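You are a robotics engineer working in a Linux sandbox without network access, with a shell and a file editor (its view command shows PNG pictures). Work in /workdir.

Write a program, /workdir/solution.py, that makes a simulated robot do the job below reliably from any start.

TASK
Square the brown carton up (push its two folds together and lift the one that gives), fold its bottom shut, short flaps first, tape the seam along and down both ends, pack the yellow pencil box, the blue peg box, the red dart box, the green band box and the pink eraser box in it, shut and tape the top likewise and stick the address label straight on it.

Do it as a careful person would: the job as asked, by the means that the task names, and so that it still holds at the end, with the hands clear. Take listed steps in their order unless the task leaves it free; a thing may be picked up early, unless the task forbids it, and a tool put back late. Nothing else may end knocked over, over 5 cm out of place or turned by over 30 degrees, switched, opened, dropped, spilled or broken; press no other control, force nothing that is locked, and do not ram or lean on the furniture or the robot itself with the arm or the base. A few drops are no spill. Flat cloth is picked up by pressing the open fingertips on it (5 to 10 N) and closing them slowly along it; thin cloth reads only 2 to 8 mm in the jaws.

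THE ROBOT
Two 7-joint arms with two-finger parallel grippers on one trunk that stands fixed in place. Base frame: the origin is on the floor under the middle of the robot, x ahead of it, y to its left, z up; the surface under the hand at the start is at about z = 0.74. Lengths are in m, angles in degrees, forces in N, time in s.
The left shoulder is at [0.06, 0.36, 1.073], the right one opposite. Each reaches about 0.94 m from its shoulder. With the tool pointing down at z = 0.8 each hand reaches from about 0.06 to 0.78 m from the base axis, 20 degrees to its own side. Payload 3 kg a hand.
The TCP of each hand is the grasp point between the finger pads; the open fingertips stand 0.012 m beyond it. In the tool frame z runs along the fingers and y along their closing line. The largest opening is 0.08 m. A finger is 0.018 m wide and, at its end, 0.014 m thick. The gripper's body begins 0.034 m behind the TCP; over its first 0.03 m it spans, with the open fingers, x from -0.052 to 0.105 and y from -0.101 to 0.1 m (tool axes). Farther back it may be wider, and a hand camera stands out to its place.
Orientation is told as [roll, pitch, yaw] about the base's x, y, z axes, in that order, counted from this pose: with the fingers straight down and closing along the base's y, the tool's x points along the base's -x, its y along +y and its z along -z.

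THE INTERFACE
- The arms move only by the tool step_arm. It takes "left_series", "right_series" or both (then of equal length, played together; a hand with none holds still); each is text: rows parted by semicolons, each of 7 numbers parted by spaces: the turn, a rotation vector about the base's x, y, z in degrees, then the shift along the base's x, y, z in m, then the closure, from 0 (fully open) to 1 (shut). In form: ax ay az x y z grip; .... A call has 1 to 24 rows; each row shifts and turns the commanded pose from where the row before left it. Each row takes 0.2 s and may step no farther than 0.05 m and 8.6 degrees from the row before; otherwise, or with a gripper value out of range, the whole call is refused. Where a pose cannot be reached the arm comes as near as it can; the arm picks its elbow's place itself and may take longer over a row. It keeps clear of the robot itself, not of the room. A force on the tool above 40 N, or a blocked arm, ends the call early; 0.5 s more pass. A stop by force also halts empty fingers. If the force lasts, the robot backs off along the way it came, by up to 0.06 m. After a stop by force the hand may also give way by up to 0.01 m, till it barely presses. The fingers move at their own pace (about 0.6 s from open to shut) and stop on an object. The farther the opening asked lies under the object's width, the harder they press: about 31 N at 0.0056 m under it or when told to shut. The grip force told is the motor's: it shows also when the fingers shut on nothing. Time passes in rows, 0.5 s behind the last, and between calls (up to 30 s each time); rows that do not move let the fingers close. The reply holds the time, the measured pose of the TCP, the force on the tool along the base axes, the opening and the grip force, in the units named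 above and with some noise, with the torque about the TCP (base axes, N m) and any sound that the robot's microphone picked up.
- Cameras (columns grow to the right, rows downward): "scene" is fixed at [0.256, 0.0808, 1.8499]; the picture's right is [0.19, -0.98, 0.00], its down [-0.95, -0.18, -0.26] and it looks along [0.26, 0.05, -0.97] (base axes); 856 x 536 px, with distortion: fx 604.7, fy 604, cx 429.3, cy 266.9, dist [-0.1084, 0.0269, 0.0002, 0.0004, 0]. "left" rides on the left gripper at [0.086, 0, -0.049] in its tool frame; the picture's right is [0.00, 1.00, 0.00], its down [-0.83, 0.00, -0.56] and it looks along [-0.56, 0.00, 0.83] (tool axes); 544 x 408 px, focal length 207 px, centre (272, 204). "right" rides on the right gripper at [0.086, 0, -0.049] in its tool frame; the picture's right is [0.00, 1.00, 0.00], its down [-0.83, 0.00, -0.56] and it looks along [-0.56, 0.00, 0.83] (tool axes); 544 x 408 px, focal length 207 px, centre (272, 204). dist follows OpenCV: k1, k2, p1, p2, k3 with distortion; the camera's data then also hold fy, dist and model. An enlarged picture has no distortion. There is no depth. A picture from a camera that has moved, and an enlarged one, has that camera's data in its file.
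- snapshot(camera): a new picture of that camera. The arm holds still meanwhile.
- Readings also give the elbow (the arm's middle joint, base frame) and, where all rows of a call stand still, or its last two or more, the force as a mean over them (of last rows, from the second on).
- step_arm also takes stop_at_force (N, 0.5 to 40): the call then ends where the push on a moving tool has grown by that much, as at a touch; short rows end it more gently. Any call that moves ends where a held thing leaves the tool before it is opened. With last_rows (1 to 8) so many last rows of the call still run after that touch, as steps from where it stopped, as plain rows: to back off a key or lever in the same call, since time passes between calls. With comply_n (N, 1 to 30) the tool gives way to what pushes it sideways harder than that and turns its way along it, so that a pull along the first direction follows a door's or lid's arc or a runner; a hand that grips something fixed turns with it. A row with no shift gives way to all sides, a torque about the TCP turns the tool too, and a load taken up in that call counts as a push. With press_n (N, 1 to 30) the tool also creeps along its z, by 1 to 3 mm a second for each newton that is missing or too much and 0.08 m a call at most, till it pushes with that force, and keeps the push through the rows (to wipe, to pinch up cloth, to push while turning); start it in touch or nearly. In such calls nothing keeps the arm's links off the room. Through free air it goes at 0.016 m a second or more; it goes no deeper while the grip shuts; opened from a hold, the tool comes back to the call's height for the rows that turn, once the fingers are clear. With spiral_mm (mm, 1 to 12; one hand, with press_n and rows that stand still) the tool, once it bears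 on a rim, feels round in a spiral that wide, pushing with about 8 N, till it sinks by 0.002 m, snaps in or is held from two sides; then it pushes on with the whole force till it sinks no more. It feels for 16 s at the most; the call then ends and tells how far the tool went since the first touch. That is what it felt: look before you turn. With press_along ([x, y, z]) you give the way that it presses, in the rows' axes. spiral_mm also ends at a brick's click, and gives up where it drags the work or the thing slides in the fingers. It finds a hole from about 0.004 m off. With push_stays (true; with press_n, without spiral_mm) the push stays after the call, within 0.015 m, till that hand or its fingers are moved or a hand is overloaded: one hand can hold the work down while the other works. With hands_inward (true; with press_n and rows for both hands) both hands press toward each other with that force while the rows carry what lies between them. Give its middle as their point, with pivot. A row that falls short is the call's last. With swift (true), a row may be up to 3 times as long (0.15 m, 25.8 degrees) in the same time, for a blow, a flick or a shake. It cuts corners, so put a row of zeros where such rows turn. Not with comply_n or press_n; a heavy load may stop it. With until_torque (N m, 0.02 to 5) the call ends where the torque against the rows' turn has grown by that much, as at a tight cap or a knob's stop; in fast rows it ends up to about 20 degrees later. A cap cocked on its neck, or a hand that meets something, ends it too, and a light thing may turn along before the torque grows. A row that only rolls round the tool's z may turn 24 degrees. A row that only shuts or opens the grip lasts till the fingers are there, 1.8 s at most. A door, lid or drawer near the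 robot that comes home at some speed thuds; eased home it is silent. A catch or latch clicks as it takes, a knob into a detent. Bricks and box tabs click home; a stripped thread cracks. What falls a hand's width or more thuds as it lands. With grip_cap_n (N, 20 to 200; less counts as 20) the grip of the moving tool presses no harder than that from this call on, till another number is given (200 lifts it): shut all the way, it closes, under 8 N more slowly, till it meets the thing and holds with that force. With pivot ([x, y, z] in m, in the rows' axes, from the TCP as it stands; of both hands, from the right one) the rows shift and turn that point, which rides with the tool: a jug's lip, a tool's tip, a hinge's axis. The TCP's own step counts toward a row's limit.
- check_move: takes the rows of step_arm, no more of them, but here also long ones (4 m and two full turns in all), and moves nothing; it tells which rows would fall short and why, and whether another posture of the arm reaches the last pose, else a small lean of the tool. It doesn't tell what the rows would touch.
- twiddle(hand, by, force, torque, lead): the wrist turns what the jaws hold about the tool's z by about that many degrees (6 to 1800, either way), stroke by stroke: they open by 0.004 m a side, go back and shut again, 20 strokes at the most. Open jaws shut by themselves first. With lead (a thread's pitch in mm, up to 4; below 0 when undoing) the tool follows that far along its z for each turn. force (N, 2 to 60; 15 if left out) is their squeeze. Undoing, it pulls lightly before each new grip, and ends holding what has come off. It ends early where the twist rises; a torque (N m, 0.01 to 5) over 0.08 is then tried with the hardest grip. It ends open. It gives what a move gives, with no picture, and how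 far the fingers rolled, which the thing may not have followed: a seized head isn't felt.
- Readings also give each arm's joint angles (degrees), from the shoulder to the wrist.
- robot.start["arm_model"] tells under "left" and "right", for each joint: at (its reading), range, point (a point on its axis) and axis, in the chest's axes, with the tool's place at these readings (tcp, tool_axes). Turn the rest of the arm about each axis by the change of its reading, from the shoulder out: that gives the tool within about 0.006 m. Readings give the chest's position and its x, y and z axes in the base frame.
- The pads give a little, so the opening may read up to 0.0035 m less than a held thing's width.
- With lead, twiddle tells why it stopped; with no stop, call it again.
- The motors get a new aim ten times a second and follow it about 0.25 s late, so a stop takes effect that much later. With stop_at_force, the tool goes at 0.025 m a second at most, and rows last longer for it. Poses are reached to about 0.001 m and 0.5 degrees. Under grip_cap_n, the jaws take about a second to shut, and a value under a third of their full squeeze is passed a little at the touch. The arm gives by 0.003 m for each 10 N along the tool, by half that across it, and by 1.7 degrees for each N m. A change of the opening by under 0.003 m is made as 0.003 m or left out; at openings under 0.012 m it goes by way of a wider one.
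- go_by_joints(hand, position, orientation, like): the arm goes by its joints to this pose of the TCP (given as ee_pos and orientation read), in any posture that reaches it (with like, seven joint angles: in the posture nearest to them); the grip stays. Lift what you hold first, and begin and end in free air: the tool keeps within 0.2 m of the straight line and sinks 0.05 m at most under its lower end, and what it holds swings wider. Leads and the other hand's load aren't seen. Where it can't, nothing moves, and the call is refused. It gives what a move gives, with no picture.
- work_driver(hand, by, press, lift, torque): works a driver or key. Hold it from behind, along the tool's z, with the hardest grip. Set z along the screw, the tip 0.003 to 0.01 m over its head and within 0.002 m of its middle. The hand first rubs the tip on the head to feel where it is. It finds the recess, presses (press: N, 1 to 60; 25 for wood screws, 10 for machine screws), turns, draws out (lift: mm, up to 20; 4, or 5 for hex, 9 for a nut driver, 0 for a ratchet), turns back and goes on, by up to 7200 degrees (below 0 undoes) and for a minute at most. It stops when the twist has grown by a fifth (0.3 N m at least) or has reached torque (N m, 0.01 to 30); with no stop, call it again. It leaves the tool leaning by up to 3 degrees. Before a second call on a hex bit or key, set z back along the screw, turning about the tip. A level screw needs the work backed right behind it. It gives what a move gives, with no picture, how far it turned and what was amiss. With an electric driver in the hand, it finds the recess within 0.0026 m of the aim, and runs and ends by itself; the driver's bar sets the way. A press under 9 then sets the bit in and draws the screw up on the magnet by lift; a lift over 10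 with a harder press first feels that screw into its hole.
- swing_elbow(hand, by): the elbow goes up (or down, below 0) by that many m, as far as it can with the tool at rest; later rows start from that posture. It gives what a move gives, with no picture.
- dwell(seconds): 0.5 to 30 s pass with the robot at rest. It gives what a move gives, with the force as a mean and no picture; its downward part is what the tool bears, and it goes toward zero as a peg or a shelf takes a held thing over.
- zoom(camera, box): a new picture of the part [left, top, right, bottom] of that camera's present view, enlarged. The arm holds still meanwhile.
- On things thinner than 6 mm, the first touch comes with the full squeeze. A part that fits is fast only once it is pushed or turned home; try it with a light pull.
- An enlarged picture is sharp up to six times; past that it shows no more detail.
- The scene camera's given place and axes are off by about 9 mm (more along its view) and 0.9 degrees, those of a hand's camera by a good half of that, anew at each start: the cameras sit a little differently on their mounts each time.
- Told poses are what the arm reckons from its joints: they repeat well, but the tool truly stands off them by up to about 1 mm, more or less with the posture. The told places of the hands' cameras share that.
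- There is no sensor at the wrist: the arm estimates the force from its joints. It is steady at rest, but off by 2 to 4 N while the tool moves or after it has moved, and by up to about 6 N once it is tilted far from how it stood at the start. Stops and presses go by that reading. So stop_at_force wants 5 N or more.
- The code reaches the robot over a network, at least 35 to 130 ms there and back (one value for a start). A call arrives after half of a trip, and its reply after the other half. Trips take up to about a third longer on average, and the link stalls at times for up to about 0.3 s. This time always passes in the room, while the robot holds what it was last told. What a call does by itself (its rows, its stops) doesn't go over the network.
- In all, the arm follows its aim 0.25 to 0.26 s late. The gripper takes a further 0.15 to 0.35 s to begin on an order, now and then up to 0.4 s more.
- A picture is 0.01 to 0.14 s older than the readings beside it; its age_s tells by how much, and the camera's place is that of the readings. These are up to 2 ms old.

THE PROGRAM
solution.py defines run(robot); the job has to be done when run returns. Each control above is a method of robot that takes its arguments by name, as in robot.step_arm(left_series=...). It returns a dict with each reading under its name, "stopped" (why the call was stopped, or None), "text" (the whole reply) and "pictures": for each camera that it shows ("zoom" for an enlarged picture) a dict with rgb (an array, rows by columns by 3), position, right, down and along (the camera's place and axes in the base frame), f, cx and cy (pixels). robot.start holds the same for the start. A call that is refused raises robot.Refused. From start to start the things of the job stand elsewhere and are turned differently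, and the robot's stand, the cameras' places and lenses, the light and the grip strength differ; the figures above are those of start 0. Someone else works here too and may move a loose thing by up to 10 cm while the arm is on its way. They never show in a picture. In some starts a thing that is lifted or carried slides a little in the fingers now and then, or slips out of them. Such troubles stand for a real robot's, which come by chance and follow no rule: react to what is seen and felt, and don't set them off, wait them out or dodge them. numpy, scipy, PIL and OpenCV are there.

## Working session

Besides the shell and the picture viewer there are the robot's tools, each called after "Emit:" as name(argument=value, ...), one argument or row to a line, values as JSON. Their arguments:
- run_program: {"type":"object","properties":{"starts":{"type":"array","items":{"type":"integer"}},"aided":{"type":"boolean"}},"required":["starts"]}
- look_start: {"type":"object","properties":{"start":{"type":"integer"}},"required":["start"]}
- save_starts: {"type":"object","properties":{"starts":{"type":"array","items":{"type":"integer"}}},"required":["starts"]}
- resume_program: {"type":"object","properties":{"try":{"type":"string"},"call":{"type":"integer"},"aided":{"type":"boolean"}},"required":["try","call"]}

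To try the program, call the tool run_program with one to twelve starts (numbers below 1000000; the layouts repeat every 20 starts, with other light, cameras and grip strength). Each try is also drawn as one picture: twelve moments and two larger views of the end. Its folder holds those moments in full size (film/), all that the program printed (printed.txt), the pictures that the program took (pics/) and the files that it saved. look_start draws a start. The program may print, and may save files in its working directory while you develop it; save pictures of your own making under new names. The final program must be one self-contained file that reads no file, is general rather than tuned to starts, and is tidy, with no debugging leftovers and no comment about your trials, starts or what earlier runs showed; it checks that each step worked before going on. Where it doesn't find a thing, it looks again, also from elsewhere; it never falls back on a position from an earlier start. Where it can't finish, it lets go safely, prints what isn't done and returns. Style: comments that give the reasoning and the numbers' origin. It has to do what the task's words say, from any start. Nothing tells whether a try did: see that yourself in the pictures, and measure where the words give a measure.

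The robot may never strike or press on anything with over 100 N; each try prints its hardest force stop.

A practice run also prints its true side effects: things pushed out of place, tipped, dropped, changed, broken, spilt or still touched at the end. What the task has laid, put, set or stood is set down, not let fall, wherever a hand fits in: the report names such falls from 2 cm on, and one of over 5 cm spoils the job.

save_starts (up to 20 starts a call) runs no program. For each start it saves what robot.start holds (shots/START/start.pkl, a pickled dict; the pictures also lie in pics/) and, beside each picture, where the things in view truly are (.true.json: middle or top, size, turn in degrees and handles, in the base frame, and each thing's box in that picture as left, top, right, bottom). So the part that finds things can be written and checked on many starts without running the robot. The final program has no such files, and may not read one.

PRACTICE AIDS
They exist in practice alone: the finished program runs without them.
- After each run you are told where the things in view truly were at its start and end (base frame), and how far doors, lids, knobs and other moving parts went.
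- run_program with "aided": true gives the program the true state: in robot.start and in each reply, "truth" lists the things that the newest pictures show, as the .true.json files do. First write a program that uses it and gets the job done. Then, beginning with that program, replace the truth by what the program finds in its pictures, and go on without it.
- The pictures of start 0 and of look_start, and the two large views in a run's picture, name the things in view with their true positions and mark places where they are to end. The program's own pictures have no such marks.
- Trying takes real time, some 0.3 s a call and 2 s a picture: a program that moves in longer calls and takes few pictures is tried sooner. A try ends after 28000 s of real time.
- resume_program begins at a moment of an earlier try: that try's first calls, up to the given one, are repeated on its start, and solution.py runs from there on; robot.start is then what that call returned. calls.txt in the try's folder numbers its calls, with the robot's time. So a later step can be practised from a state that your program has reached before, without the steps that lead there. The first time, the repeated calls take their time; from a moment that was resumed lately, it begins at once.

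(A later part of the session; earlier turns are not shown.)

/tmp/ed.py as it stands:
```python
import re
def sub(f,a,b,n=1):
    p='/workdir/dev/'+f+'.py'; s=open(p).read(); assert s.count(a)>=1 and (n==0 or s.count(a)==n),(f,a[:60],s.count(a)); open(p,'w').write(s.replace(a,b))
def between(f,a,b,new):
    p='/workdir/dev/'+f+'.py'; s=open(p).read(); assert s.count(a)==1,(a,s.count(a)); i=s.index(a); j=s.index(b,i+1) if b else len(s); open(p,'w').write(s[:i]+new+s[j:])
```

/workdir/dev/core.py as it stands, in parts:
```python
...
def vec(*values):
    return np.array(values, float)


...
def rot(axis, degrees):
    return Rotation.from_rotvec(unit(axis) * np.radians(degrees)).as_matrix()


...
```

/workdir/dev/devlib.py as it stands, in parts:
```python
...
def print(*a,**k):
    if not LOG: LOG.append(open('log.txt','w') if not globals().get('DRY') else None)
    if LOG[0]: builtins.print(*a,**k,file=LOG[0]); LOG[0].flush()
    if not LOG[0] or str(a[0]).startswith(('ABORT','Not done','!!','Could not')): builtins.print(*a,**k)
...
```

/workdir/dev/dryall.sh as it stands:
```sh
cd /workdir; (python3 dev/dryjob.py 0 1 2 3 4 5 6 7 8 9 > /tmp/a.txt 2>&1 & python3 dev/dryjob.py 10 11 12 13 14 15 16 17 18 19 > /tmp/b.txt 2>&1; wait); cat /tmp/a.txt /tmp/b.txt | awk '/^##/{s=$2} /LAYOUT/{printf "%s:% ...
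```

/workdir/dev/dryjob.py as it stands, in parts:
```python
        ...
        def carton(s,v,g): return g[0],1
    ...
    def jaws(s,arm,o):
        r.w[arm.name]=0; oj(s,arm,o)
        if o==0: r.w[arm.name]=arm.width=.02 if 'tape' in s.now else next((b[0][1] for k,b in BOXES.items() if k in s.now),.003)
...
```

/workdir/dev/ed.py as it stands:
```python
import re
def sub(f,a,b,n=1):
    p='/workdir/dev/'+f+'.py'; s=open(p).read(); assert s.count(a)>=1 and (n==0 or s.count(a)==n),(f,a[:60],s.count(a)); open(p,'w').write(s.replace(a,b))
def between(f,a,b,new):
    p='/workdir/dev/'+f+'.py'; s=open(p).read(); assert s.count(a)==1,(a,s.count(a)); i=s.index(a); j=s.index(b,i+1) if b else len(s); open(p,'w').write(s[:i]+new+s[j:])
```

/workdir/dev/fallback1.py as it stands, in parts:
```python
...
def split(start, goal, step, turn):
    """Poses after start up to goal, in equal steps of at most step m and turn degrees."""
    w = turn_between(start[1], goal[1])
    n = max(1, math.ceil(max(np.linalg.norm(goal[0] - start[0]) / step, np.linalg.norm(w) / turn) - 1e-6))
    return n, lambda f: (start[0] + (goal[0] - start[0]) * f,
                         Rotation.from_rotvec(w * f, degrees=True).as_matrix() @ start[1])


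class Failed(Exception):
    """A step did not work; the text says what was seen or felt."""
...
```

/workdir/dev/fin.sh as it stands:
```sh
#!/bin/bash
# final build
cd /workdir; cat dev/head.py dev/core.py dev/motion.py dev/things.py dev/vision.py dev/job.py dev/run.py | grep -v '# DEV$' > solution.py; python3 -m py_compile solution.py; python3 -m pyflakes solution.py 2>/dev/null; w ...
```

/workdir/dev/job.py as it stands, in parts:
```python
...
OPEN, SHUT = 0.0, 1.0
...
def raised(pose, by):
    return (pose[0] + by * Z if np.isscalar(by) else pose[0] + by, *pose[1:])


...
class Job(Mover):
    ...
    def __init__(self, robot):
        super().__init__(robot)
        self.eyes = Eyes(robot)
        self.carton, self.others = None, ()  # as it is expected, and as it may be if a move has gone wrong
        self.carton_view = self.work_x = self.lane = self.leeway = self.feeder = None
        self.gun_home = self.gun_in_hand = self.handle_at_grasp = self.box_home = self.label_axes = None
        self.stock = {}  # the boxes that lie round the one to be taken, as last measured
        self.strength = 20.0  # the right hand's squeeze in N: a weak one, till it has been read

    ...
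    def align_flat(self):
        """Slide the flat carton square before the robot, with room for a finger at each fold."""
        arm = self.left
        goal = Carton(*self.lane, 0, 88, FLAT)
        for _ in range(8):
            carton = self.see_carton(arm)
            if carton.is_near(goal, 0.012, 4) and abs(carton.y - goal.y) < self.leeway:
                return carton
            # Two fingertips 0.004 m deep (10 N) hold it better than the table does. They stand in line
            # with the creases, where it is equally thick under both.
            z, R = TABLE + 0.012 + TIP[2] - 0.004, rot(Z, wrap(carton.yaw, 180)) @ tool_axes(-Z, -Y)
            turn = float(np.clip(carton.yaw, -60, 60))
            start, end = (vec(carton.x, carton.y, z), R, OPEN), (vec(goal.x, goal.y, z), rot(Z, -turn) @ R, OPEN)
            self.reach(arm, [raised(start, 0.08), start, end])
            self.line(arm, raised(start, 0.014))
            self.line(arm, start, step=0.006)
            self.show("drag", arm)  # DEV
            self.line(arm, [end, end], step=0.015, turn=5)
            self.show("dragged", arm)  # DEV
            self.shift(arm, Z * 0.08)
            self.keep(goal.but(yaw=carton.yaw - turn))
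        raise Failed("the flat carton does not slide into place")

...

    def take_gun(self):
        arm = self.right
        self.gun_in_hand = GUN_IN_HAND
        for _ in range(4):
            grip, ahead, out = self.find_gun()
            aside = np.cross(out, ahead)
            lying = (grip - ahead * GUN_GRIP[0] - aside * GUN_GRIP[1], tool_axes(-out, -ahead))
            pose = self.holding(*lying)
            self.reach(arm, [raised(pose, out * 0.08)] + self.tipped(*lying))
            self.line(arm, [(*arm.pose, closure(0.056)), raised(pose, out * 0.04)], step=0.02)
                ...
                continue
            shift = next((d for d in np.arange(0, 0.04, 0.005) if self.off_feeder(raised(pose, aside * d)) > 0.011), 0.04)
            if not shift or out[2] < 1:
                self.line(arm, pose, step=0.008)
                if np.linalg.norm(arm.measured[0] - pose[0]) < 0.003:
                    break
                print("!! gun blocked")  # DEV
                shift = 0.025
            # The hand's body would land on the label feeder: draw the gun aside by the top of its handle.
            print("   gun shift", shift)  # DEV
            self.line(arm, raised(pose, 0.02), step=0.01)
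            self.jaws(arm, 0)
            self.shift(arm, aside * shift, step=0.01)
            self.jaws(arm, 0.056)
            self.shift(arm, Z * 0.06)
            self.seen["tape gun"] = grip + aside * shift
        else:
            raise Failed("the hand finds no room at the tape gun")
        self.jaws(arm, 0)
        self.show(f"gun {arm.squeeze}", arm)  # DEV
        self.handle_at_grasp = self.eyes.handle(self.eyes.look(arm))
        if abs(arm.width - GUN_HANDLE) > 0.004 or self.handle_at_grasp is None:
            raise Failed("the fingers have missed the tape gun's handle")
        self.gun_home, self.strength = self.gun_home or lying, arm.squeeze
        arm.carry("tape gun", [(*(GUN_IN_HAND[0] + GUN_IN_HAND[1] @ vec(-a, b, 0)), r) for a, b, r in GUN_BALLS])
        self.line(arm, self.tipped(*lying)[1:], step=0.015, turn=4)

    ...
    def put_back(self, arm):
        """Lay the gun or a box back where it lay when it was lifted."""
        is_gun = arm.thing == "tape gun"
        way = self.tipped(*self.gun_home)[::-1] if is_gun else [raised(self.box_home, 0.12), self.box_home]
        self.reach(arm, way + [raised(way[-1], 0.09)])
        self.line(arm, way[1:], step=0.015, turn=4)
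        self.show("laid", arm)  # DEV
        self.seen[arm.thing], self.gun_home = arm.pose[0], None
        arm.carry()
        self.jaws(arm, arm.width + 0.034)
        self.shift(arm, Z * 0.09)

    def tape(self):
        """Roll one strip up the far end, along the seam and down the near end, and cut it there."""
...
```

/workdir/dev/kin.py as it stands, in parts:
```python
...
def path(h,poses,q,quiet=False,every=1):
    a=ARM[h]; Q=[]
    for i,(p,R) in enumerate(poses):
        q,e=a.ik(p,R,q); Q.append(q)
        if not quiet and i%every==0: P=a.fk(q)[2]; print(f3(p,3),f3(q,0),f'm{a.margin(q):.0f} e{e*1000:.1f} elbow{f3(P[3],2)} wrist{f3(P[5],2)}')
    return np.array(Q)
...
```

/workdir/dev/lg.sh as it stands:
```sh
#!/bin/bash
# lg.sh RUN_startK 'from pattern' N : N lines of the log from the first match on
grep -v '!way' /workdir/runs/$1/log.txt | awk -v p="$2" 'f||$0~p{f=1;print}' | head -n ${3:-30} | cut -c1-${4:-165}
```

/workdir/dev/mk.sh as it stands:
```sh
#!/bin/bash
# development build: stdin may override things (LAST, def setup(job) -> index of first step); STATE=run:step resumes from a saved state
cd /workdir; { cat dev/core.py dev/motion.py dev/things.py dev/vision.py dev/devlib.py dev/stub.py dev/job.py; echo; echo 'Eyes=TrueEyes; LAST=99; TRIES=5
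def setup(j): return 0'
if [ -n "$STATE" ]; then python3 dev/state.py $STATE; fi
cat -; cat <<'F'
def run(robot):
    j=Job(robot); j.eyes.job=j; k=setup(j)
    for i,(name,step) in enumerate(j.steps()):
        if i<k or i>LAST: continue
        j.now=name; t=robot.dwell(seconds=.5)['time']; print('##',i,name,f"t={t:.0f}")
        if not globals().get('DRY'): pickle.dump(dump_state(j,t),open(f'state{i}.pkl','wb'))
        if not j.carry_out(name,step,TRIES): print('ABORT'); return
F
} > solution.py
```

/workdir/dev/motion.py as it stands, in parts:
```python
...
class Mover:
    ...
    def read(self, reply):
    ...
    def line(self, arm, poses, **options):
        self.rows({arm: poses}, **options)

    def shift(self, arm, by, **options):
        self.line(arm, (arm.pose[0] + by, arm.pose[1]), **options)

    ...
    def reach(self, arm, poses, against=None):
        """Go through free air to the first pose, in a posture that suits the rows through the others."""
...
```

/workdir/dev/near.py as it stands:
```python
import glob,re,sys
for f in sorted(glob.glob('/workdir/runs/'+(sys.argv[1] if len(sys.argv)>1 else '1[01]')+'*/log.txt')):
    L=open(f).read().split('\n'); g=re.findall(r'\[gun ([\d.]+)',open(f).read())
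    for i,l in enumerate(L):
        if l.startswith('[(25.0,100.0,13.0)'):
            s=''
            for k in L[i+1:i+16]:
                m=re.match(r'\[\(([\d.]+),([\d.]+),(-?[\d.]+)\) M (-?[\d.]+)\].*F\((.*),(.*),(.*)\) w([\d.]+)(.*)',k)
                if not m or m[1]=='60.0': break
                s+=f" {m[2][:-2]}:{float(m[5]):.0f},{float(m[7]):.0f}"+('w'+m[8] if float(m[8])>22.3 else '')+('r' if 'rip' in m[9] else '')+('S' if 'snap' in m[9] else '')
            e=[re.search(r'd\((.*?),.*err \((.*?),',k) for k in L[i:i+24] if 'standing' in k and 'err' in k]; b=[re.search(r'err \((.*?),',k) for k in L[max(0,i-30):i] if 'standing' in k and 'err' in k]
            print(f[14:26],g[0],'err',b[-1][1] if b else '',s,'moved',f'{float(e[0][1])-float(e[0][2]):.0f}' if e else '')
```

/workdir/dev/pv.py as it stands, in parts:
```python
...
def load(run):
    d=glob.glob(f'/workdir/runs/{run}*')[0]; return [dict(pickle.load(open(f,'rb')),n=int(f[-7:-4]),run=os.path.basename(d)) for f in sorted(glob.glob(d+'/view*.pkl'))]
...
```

```bash
cd /workdir && for d in runs/125_* runs/119_*; do echo "$(basename $d) $(grep -h 'lane' $d/log.txt | sed 's/ \+/ /g' | cut -c1-32) drags $(grep -c '^\[drag\]' $d/log.txt) | $(grep -h 'gun shift' $d/log.txt | tr -d '\n' | sed 's/ \+gun shift//g') | $(grep -hE '^ +gun[0-9]' $d/log.txt | awk '{printf "%s%s ",$2,$3}' | sed 's/,0.768)/|/g; s/(//g; s/0\.//g') $(grep -h '!!' $d/log.txt | cut -c1-40)"; done; python3 dev/near.py 125 | cut -c1-190
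```

```text
125_start149  lane [ 0.52 -0.026] 0.012 drags 2 |  | 440,-325|-8 440,-329|-10 441,-328|-10  
125_start152  lane [ 0.47 -0.026] 0.007931712 drags 1 |  0.035 | 465,-324|-5 465,-323|-6 469,-289|-5 470,-289|-6  
125_start154  lane [ 0.47 -0.026] 0.012 drags 2 |  0.01 | 522,-341|8 521,-342|8 520,-332|9 521,-333|9  
125_start155  lane [0.47 0.04] 0.005 drags 3 |  0.005 | 479,-257|-3 479,-258|-3 482,-259|-3 482,-255|-3  
125_start156  lane [ 0.47 -0.002] 0.012 drags 1 |  0.005 | 570,-273|6 570,-273|6 570,-267|6 572,-267|7  
125_start157  lane [ 0.47 -0.029] 0.005 drags 1 |  | 406,-315|-9 405,-330|-10 406,-329|-10  
125_start158  lane [ 0.52 -0.017] 0.006406860 drags 2 |  0.03 | 433,-317|-0 446,-321|-6 449,-291|-6 450,-290|-6  
125_start160  lane [0.47 0.121] 0.005 drags 2 |  | 455,-170|-6 455,-170|-6 456,-169|-7  
119_start146  drags 1 |  0.015 | 524,-349|8 524,-351|8 522,-335|8 523,-336|9 523,-337|9 523,-336|9  
119_start148  drags 1 |  0.04 | 468,-338|0 468,-341|0 468,-300|1 468,-299|1  
119_start152  drags 6 |  | 465,-324|-5  
119_start159  drags 2 |  | 538,-236|-3 537,-235|-4 537,-236|-4  
119_start164  drags 1 |  | 464,-233|-3 464,-232|-3 465,-234|-3  
119_start179  drags 2 |  | 537,-234|-3 537,-233|-4 537,-231|-4  
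125_start149 25.0 err -0.4  121:1,-5 112:-3,-4r 112:-4,-4r 117:1,-5 115:1,-5 114:-1,-5S moved 2
125_start149 25.0 err 0.6  121:-2,-4 112:-5,-3w22.6r 112:-4,-4w22.6r 117:-0,-6w22.6 115:-0,-7w22.6 114:-1,-6w22.6S moved 0
125_start152 28.9 err -0.9  121:0,-2 112:-7,-2r 112:-4,-2r 117:-1,-3 115:-2,-3 114:-5,-3S moved 2
125_start152 28.9 err -0.8  121:-1,-3 112:-6,-3r 112:-5,-3r 117:-1,-3 115:-1,-3 114:-3,-4S moved 2
125_start154 40.9 err -0.4  121:-7,-4 112:-13,-4r 112:-10,-4r 117:-6,-5r 115:-9,-4 114:-11,-4S moved 2
125_start154 40.9 err -0.6  121:-5,-4 112:-12,-4r 112:-12,-4r 117:-6,-5 115:-7,-5 114:-9,-6S moved 3
125_start155 22.4 err -0.1  121:2,-2 112:-3,-4w22.5r 112:-3,-2w22.8r 117:1,-4w22.8 115:0,-3w22.8 114:1,-3w22.8 113:0,-3w22.8S moved 0
125_start155 22.4 err 1.7  121:0,-4 112:-3,-4w22.8r 112:-3,-3w23.1rS 117:2,-6w23.1 115:2,-6w23.1 114:1,-6w23.1 113:0,-4w23.1S moved -1
125_start156 21.3 err -1.1  121:-1,-3 112:-6,-3w22.4r 112:-5,-3w22.7r 117:-2,-6w22.7 115:-3,-5w22.7 114:-1,-5w22.7 113:-5,-5w22.7S moved 2
125_start156 21.3 err -0.5  121:-1,-3 112:-8,-4w22.7r 112:-4,-3w22.7 117:-2,-6w22.7 115:-3,-5w22.7 114:-3,-5w22.7 113:-4,-6w22.7S moved 1
125_start157 26.7 err -0.4  121:-0,-3 112:-6,-3r 112:-6,-3r 117:-1,-3 115:-1,-3 114:-4,-2S moved 1
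125_start157 26.7 err -0.2  121:-1,-3 112:-6,-2r 112:-6,-2r 117:-1,-3 115:-1,-2 114:-2,-3S moved 1
125_start158 28.1 err -0.9  121:0,-6 112:-5,-7r 112:-4,-7r 117:-0,-7 115:-1,-7S moved 2
125_start158 28.1 err -0.5  121:-0,-9 112:-6,-8r 112:-2,-7r 117:1,-9 115:0,-9 114:-1,-10S moved 2
125_start160 37.8 err -0.6  121:-2,-9 112:-8,-10r 112:-6,-9 117:-1,-10 115:-2,-10 114:-5,-11S moved 3
125_start160 37.8 err -1.1  121:-1,-9 112:-8,-8r 112:-7,-9r 117:-1,-10 115:-2,-10 114:-5,-10S moved 3
```

```bash
cd /workdir && cat > dev/moved.py <<'E'
# when loose things moved: moved.py RUNPREFIX
import sys,glob,pickle,os,numpy as np
for d in sorted(glob.glob(f'/workdir/runs/{sys.argv[1]}*')):
    last={}; out=[]
    for f in sorted(glob.glob(d+'/view*.pkl')):
        v=pickle.load(open(f,'rb'))
        for k in ('red tape gun','grey stock tray','label feeder','carton leaflet'):
            t=v['truth'].get(k)
            if not t or t['centre'][2]>.78 and 'gun' in k: continue
            p=np.r_[np.array(t['centre'][:2])*1e3,t['yaw']]
            if k in last and (np.abs(p-last[k][0])>(2.5,2.5,1.5)).any(): out.append(f"{k.split()[-1]} v{last[k][1]}-{f[-7:-4]}({v['step'][:6]}) {np.round(p-last[k][0]).astype(int)}")
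            last[k]=(p,f"{int(f[-7:-4])}({v['step'][:6]})")
    print(os.path.basename(d),'; '.join(out))
E
python3 dev/moved.py 125; python3 dev/moved.py 119; dev/lg.sh 125_start158 '## 1' 16 130
```

```text
125_start149 gun v8(look r)-012(square) [ 0 -5  0]
125_start152 gun v19(tape t)-020(tape t) [ 4 34  0]
125_start154 gun v20(tape t)-022(tape t) [-1 10  0]
125_start155 gun v65(tape t)-067(tape t) [1 4 0]; gun v68(tape t)-071(tape t) [ 3 -1  0]
125_start156 gun v19(tape t)-020(tape t) [-1  5  0]; gun v22(tape t)-025(tape t) [3 0 0]; gun v68(tape t)-071(tape t) [ 4  0 -1]
125_start157 gun v8(look r)-019(tape t) [ -1 -15  -1]
125_start158 gun v8(look r)-015(fold t) [14 -9 -5]; gun v20(tape t)-021(tape t) [ 4 31  0]
125_start160 
119_start146 gun v19(tape t)-020(tape t) [-2 15  0]
119_start148 gun v25(tape t)-026(tape t) [ 0 41  1]
119_start152 gun v8(look r)-016(square) [ 0 -3 -1]
119_start159 
119_start164 
119_start179 
## 1 square the carton t=52
   flat (0.427,-0.067) d(-1,-0) yaw -30.6 skew 88.0 (0,0,0,0) q0.78 err (-0.8,0.3) 0.0 0.0 
[drag] |L (427,-67,764) e(-0.3,-0.5,4.4) F(-1.3,1.5,12.1) w80.0
[dragged] |L (520,-19,765) e(0.0,-1.9,4.8) F(-2.3,-2.4,11.2) w80.0
   flat (0.518,-0.020) d(-2,-3) yaw -4.7 skew 88.0 (0,0,0,0) q0.71 err (-1.0,-0.0) -0.1 0.0 
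[drag] |L (518,-20,764) e(0.0,-0.0,4.5) F(-3.1,3.5,13.6) w79.7
[dragged] |L (520,-18,765) e(0.5,-1.3,4.8) F(-1.1,0.0,12.9) w79.7
   flat (0.520,-0.018) d(0,-1) yaw -0.6 skew 88.0 (0,0,0,0) q0.72 err (-0.8,-0.4) 0.0 0.0 
[push] |L (523,162,755) e(1.2,9.2,0.6) F(0.7,21.9,2.3) w56.0 |R (519,-197,754) e(0.4,-9.3,-0.4) F(-1.5,-22.0,2.9) w56.0
[32] |L (523,158,818) e(1.0,4.6,-0.2) F(-0.1,12.5,0.2) w56.0 |R (519,-199,784) e(0.7,-4.2,-0.9) F(0.8,-11.5,-2.4) w56.0
[143] |L (521,37,936) e(0.7,3.5,1.4) F(1.1,8.8,2.8) w56.0 |R (519,-116,872) e(0.0,-4.3,0.6) F(0.6,-10.0,0.0) w56.0
[back] |L (521,101,947) e(-0.2,0.4,0.0) F(0.3,2.8,-0.1) w56.0 |R (518,-112,774) e(-0.7,0.6,-0.6) F(0.2,0.1,-1.5) w56.0
   lying (0.522,0.007) d(2,10) yaw 0.8 skew 15.7 (0,1,1,0) q0.74 err (-0.0,2.0) 1.3 0.1 
## 2 stand it bottom up t=124
[pinch] |L (416,-54,884) e(0.4,0.4,0.6) F(0.2,0.7,0.2) w3.2
[stood] |L (501,-17,964) e(-0.7,0.1,0.7) F(-1.4,-0.4,-0.7) w3.2
```

```bash
cd /workdir && python3 - <<'E'
exec(open('/workdir/dev/ed.py').read())
sub('job','''            start, end = (vec(carton.x, carton.y, z), R, OPEN), (vec(goal.x, goal.y, z), rot(Z, -turn) @ R, OPEN)
            self.reach(arm, [raised(start, 0.08), start, end])''','''            # Sideways first, into the lane between tray and gun, or its corners would run into them.
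            start, midway, end = [(vec(carton.x + (goal.x - carton.x) * f, y, z), rot(Z, -turn * f) @ R, OPEN)
                                  for f, y in ((0, carton.y), (0.25, goal.y), (1, goal.y))]
            self.reach(arm, [raised(start, 0.08), start, midway, end])''')
sub('job','self.line(arm, [end, end], step=0.015, turn=5)','self.line(arm, [midway, end, end], step=0.015, turn=5)')
sub('job','''    def take_gun(self):
''','''    def draw_gun(self, pose, by):
        """Slide the lying gun by the top of its handle: so high up, the hand's body passes over the label feeder."""
        arm = self.right
        self.line(arm, raised(pose, 0.02), step=0.01)
        self.jaws(arm, 0)
        self.shift(arm, by, step=0.01)
        self.jaws(arm, 0.056)
        self.seen["tape gun"] = pose[0] + by
        if not self.gun_home:
            self.gun_drawn = self.gun_drawn + by

    def take_gun(self):
''')
between('job','''            # The hand's body would land on the label feeder: draw''','''        else:
            raise Failed("the hand finds no room at the tape gun")''','''            print("   gun shift", shift)  # DEV
            self.draw_gun(pose, aside * shift)  # or the hand's body would land on the label feeder
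            self.shift(arm, Z * 0.06)
''')
sub('job','''        self.jaws(arm, arm.width + 0.034)
''','''        self.jaws(arm, arm.width + 0.034)
        if is_gun and np.linalg.norm(self.gun_drawn) > 0.017:
            self.draw_gun(arm.pose, -self.gun_drawn)
''')
sub('job','''        self.stock = {}  # the boxes''','''        self.gun_drawn = np.zeros(3)  # how far the gun has been slid from its place, to make room for the hand
        self.stock = {}  # the boxes''')
sub('job','"""Lay the gun or a box back where it lay when it was lifted."""','"""Lay the gun or a box back where it lay."""')
E
dev/lg.sh 125_start155 '## 13' 40 130 | tail -24; python3 - <<'E'
import sys; sys.path.insert(0,'/workdir/dev'); from pv import *
V=load('125_start155'); print([(v['n'],v['arm'][0],v.get('kind','')) for v in V if 'tape the top' in v['step']])
E
```

```text
[(100.0,-88.0,13.0) M -0.10] |R (632,38,1017) e(0.4,0.4,2.5) F(2.9,-3.7,2.4) w21.9 rip
[(100.0,0.0,13.0) M -0.20] |R (544,46,1017) e(-0.1,0.8,2.1) F(4.5,-4.8,2.3) w21.9 rip rip
[(55.0,60.0,12.0) M 0.55] |R (350,61,1011) e(0.7,-0.3,0.7) F(2.1,-3.7,1.9) w21.9 rip rip rip
   in hand (-3.9,0.3,0.3)
[(25.0,100.0,13.0) M 0.17] |R (238,70,953) e(-0.4,-0.5,-1.0) F(1.9,-2.5,-3.0) w21.9 rip
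[(22.0,121.0,-12.0) M -0.07] |R (211,72,920) e(-0.7,-0.4,-0.8) F(0.2,-2.8,-3.8) w21.9
[(22.0,112.0,-14.0) M -0.49] |R (219,71,918) e(-1.9,-0.1,-0.5) F(-2.9,-2.7,-4.3) w22.8 rip
[(22.0,112.0,-36.0) M -0.53] |R (220,72,896) e(-1.2,0.1,-0.5) F(-3.0,-3.5,-3.1) w23.1 rip snap rip
[(48.0,117.0,-36.0) M -0.11] |R (273,67,952) e(0.0,-0.3,-0.8) F(2.2,-4.3,-6.0) w23.1
[(48.0,115.0,-36.0) M -0.05] |R (275,67,951) e(0.1,-0.2,-1.2) F(2.1,-3.4,-5.8) w23.1
[(50.0,114.0,-36.0) M -0.05] |R (281,66,954) e(-0.1,-0.4,-1.0) F(1.3,-3.5,-5.7) w23.1
[(52.0,113.0,-36.0) M -0.06] |R (288,66,957) e(-0.4,0.1,-1.3) F(0.1,-3.5,-4.1) w23.1 snap
[(60.0,140.0,70.0) M -0.04] |R (283,66,1073) e(-0.4,0.0,-0.9) F(2.6,-3.1,-4.4) w22.5
[laid] |R (482,-256,769) e(0.1,-0.7,0.8) F(-0.3,0.1,-1.9) w21.9
   standing (0.482,0.054) d(1,4) yaw -3.3 skew 0.0 (90,90,90,90) q0.61 err (1.7,2.2) -0.0 0.2 
## 14 stick the label on t=817
    label74 (0.496,-0.435,0.815) 1 err (0.3,-0.7,0.0) 0.1
   40 15
[label] |R (441,-439,827) e(-3.3,-0.4,2.4) F(-8.4,-4.0,7.2) w5.7
[pinned] |L (521,48,853) e(0.4,0.4,1.8) F(0.1,1.9,6.1) w0.0 |R (432,27,860) e(0.4,-0.4,2.2) F(0.4,-5.4,4.4) w0.3
  !audit left lim/wall/free/own/other (2.66,4.74,3.03,4.60,-0.01) (0.428,0.033,0.869) (35,21,2,121,16,63,-108)
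   standing (0.481,0.053) d(-0,-1) yaw -3.6 skew 0.0 (90,90,90,90) q0.62 err (1.9,2.1) -0.1 -0.1 
   label slant -0.1975245361519885
## 15 take the hands clear t=884
[(63, 'r', 'carton'), (64, 'r', 'gun'), (65, 'r', ''), (66, 'r', 'gun'), (67, 'r', ''), (68, 'r', 'handle'), (69, 'r', 'handle'), (70, 'r', 'handle'), (71, 'l', 'carton'), (72, 'l', ''), (73, 'l', '')]
```

```bash
cd /workdir && python3 dev/pv.py 125_start155 2 560 72 73 $(python3 - <<'E'
import sys; sys.path.insert(0,'/workdir/dev'); from pv import *
V=load('125_start155'); print(V[-1]['n'], [v['n'] for v in V if 'tape the bottom' in v['step']][-2])
E
); dev/lg.sh 125_start155 '## 13' 17 130 | tail -9; grep -h "snap" runs/1[012]*/log.txt | awk '{print $1}' | sort | uniq -c
```

```text
  !plan right tape (1.40,19.52,2.39,7.36,0.30) (0.4,1.0,0.4,1.0,1.0) (-41,60,83,111,74,33,37) -> (-44,69,81,124,87,28,26)
   in hand (-0.6,-0.3,0.0)
[(86.0,-126.0,-39.0) M 0.16] |R (628,38,974) e(-0.1,0.2,0.4) F(1.2,-3.4,-4.2) w21.9
[(86.0,-108.0,-39.0) M 0.68] |R (611,39,974) e(1.1,-0.7,0.3) F(6.2,-3.8,-4.2) w21.9
[(86.0,-105.0,-39.0) M 0.80] |R (608,39,974) e(1.0,-1.0,0.7) F(6.8,-4.2,-5.1) w22.2 rip
[(86.0,-94.0,-4.0) M 0.84] |R (597,40,1009) e(1.0,-0.7,1.1) F(5.0,-2.6,-5.6) w23.4 rip
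[(100.0,-88.0,13.0) M -0.10] |R (632,38,1017) e(0.4,0.4,2.5) F(2.9,-3.7,2.4) w21.9 rip
[(100.0,0.0,13.0) M -0.20] |R (544,46,1017) e(-0.1,0.8,2.1) F(4.5,-4.8,2.3) w21.9 rip rip
[(55.0,60.0,12.0) M 0.55] |R (350,61,1011) e(0.7,-0.3,0.7) F(2.1,-3.7,1.9) w21.9 rip rip rip
      5 [(100.0,-88.0,13.0)
      3 [(22.0,112.0,-36.0)
     24 [(48.0,115.0,-36.0)
      4 [(48.0,117.0,-36.0)
     32 [(50.0,114.0,-36.0)
     20 [(52.0,113.0,-36.0)
      1 [(54.0,112.0,-36.0)
```

View /workdir/pics/m.png

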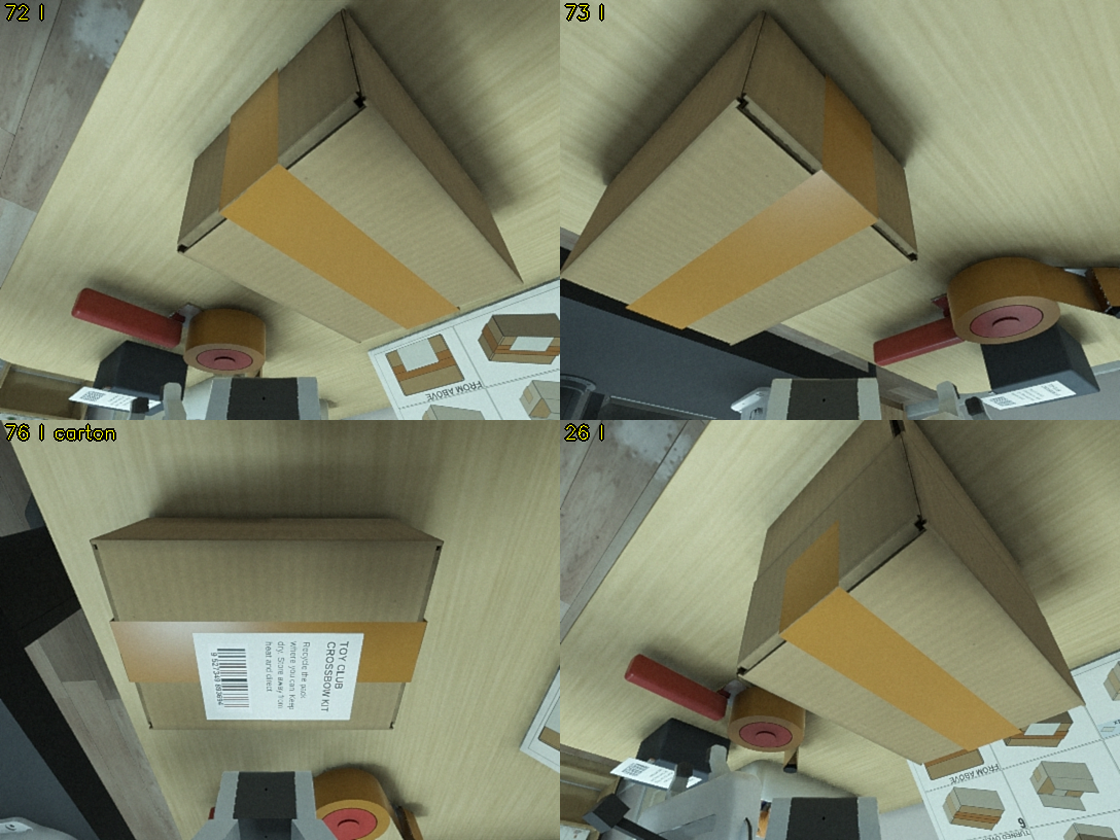

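```bash
cd /workdir && grep -H "snap" runs/1[012]*/log.txt | grep -E '\[\((100.0|22.0)' | sed 's/runs\///; s/\/log.txt//' | cut -c1-150; for r in $(grep -l -E '^\[\(100.0,-88.0,13.0\).*snap' runs/1[012]*/log.txt | tail -2); do echo $r; grep -B5 -A3 -E '^\[\(100.0,-88.0,13.0\).*snap' $r | cut -c1-130; done
```

```text
100_start110:[(100.0,-88.0,13.0) M -0.02] |R (629,64,1086) e(0.1,0.5,2.9) F(2.1,-4.1,2.1) w21.8 snap rip
100_start110:[(100.0,-88.0,13.0) M -0.30] |R (630,64,1087) e(0.6,0.2,3.6) F(2.4,-4.3,3.7) w21.8 snap rip
100_start110:[(100.0,-88.0,13.0) M -0.36] |R (630,65,1086) e(0.2,-0.1,3.0) F(0.4,-4.1,2.2) w21.8 snap rip
100_start110:[(100.0,-88.0,13.0) M -0.20] |R (631,66,1087) e(-0.2,0.8,3.9) F(3.2,-2.7,4.2) w21.8 snap rip
100_start110:[(100.0,-88.0,13.0) M -0.27] |R (632,67,1087) e(0.6,0.4,3.7) F(2.5,-6.1,4.6) w21.8 snap rip
108_start127:[(22.0,112.0,-36.0) M -0.54] |R (207,65,896) e(-2.4,0.3,-0.9) F(-5.3,1.6,-2.3) w22.8 rip snap rip
111_start129:[(22.0,112.0,-36.0) M -0.88] |R (224,66,896) e(-1.3,-2.0,-1.4) F(-3.2,2.2,-4.7) w22.8 rip snap rip
125_start155:[(22.0,112.0,-36.0) M -0.53] |R (220,72,896) e(-1.2,0.1,-0.5) F(-3.0,-3.5,-3.1) w23.1 rip snap rip
runs/100_start110/log.txt
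  !plan right tape (1.65,18.69,1.66,7.53,0.28) (0.4,1.0,0.4,1.0,1.0) (-34,55,81,101,70,36,59) -> (-43,62,87,122,84,28,37)
   in hand (-0.4,0.3,-0.1)
[(96.0,-126.0,-39.0) M 0.20] |R (655,64,1035) e(0.0,-0.0,-0.3) F(2.0,-5.3,-5.8) w21.8
[(96.0,-109.0,-39.0) M 0.69] |R (640,63,1036) e(1.7,-0.5,0.5) F(4.9,-5.1,-4.2) w22.2 rip
[(96.0,-107.0,-4.0) M 0.66] |R (637,63,1071) e(0.9,-1.0,0.6) F(4.7,-4.7,-3.7) w22.2
[(100.0,-88.0,13.0) M -0.02] |R (629,64,1086) e(0.1,0.5,2.9) F(2.1,-4.1,2.1) w21.8 snap rip
[(100.0,0.0,13.0) M -0.34] |R (541,65,1086) e(-0.0,0.1,2.8) F(1.0,-3.5,2.5) w21.8 rip rip
[(55.0,60.0,12.0) M 0.29] |R (344,68,1079) e(-0.8,0.3,0.8) F(0.1,-3.6,2.8) w21.8 rip rip rip
   in hand (-1.2,0.5,-0.2)
--
   in hand (-0.3,-0.0,-0.1)
[(96.0,-126.0,-39.0) M -0.01] |R (655,64,1035) e(-0.1,0.5,-0.2) F(1.8,-3.3,-5.4) w21.8
[(96.0,-109.0,-39.0) M 0.74] |R (639,63,1036) e(1.1,-0.4,0.5) F(5.5,-6.0,-5.3) w22.2
[(96.0,-106.0,-39.0) M 0.84] |R (637,63,1036) e(1.4,-0.8,0.8) F(6.2,-4.7,-5.8) w22.2 rip
[(96.0,-104.0,-4.0) M 0.68] |R (635,63,1071) e(1.4,-1.0,0.7) F(5.0,-4.1,-4.5) w22.6
[(100.0,-88.0,13.0) M -0.30] |R (630,64,1087) e(0.6,0.2,3.6) F(2.4,-4.3,3.7) w21.8 snap rip
[(100.0,0.0,13.0) M -0.20] |R (541,66,1086) e(0.1,1.1,3.2) F(0.3,-2.7,4.5) w21.8 rip rip
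[(55.0,60.0,12.0) M 0.50] |R (346,68,1080) e(0.4,1.7,1.1) F(1.5,-4.0,2.0) w21.8 rip rip rip
   in hand (-1.0,-0.1,-0.5)
--
  !plan right tape (1.81,18.67,1.50,7.60,0.25) (0.4,0.0,0.4,1.0,1.0) (-33,51,77,100,72,40,59) -> (-42,56,83,122,87,34,38)
   in hand (-0.9,-0.3,0.0)
[(96.0,-126.0,-39.0) M 0.14] |R (656,65,1035) e(-0.0,0.2,0.2) F(0.8,-3.6,-4.0) w21.8
[(96.0,-109.0,-39.0) M 0.81] |R (641,65,1036) e(1.4,-0.4,0.8) F(4.4,-4.2,-4.3) w22.2 rip
[(96.0,-107.0,-4.0) M 0.77] |R (638,65,1070) e(1.0,-0.5,0.4) F(4.5,-4.3,-5.4) w22.2
[(100.0,-88.0,13.0) M -0.36] |R (630,65,1086) e(0.2,-0.1,3.0) F(0.4,-4.1,2.2) w21.8 snap rip
[(100.0,0.0,13.0) M -0.26] |R (542,66,1086) e(0.1,0.7,2.8) F(2.1,-4.6,1.3) w21.8 rip rip
[(55.0,60.0,12.0) M 0.43] |R (346,66,1080) e(-0.6,1.6,1.6) F(0.4,-4.8,1.7) w21.8 rip rip rip
   in hand (-0.7,-0.1,-0.3)
--
  !plan right tape (1.62,18.64,1.42,7.59,0.23) (0.4,0.0,0.4,1.0,1.0) (-33,55,80,100,67,38,61) -> (-43,62,86,122,81,29,40)
   in hand (-0.6,-0.2,-0.1)
[(96.0,-126.0,-39.0) M 0.11] |R (657,65,1035) e(-0.1,-0.3,-0.3) F(2.0,-4.1,-5.2) w21.8
[(96.0,-109.0,-39.0) M 0.79] |R (641,65,1036) e(1.0,-0.3,1.0) F(6.6,-5.1,-5.1) w22.2 rip
[(96.0,-107.0,-4.0) M 0.66] |R (639,66,1071) e(0.9,0.2,0.6) F(5.1,-3.1,-5.6) w22.2
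[(100.0,-88.0,13.0) M -0.20] |R (631,66,1087) e(-0.2,0.8,3.9) F(3.2,-2.7,4.2) w21.8 snap rip
[(100.0,-88.0,13.0) M -0.22] |R (631,66,1087) e(-0.1,0.5,2.8) F(3.1,-2.6,3.9) w21.8
[(100.0,0.0,13.0) M -0.45] |R (543,64,1086) e(0.4,0.1,2.6) F(2.0,-4.0,3.9) w21.8 rip rip
[(55.0,60.0,12.0) M 0.56] |R (347,62,1080) e(0.5,0.1,1.1) F(1.7,-4.6,2.3) w21.8 rip rip rip
--
   in hand (-0.5,-0.1,-0.2)
[(96.0,-126.0,-39.0) M 0.06] |R (658,67,1035) e(-0.5,0.1,0.0) F(1.7,-5.0,-5.1) w21.8
[(96.0,-109.0,-39.0) M 0.79] |R (642,66,1036) e(0.9,-0.4,0.7) F(4.6,-4.3,-2.6) w22.2
[(96.0,-106.0,-39.0) M 0.79] |R (639,66,1036) e(1.0,-0.2,0.8) F(4.9,-4.8,-3.3) w22.2 rip
[(96.0,-104.0,-4.0) M 0.65] |R (637,67,1070) e(0.6,0.1,0.2) F(5.0,-4.7,-5.8) w22.6
[(100.0,-88.0,13.0) M -0.27] |R (632,67,1087) e(0.6,0.4,3.7) F(2.5,-6.1,4.6) w21.8 snap rip
[(100.0,-88.0,13.0) M -0.21] |R (632,67,1087) e(0.5,0.6,2.8) F(2.1,-6.1,2.7) w21.8
[(100.0,0.0,13.0) M -0.33] |R (544,64,1086) e(0.1,-0.1,2.6) F(2.6,-3.2,3.5) w21.8 rip rip
[(55.0,60.0,12.0) M 0.59] |R (348,59,1080) e(0.8,-0.4,1.2) F(1.3,-4.3,3.0) w21.8 rip rip rip
```

```bash
cd /workdir && dev/mk.sh </dev/null; bash dev/dryall.sh 2>&1 | grep -v '^14:' | tr -d '\n'; echo; bash dev/fin.sh; cp solution.py dev/final16a.py
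```

```text
0:8/582 1:6/599 2:5/590 3:7/592 4:5/604 5:7/626 6:7/593 7:8/601 8:8/603 9:6/604 10:10/633 11:6/624 12:6/615 13:7/588 16:5/596 17:5/586 18:6/604 19:5/608 
1873 solution.py
```

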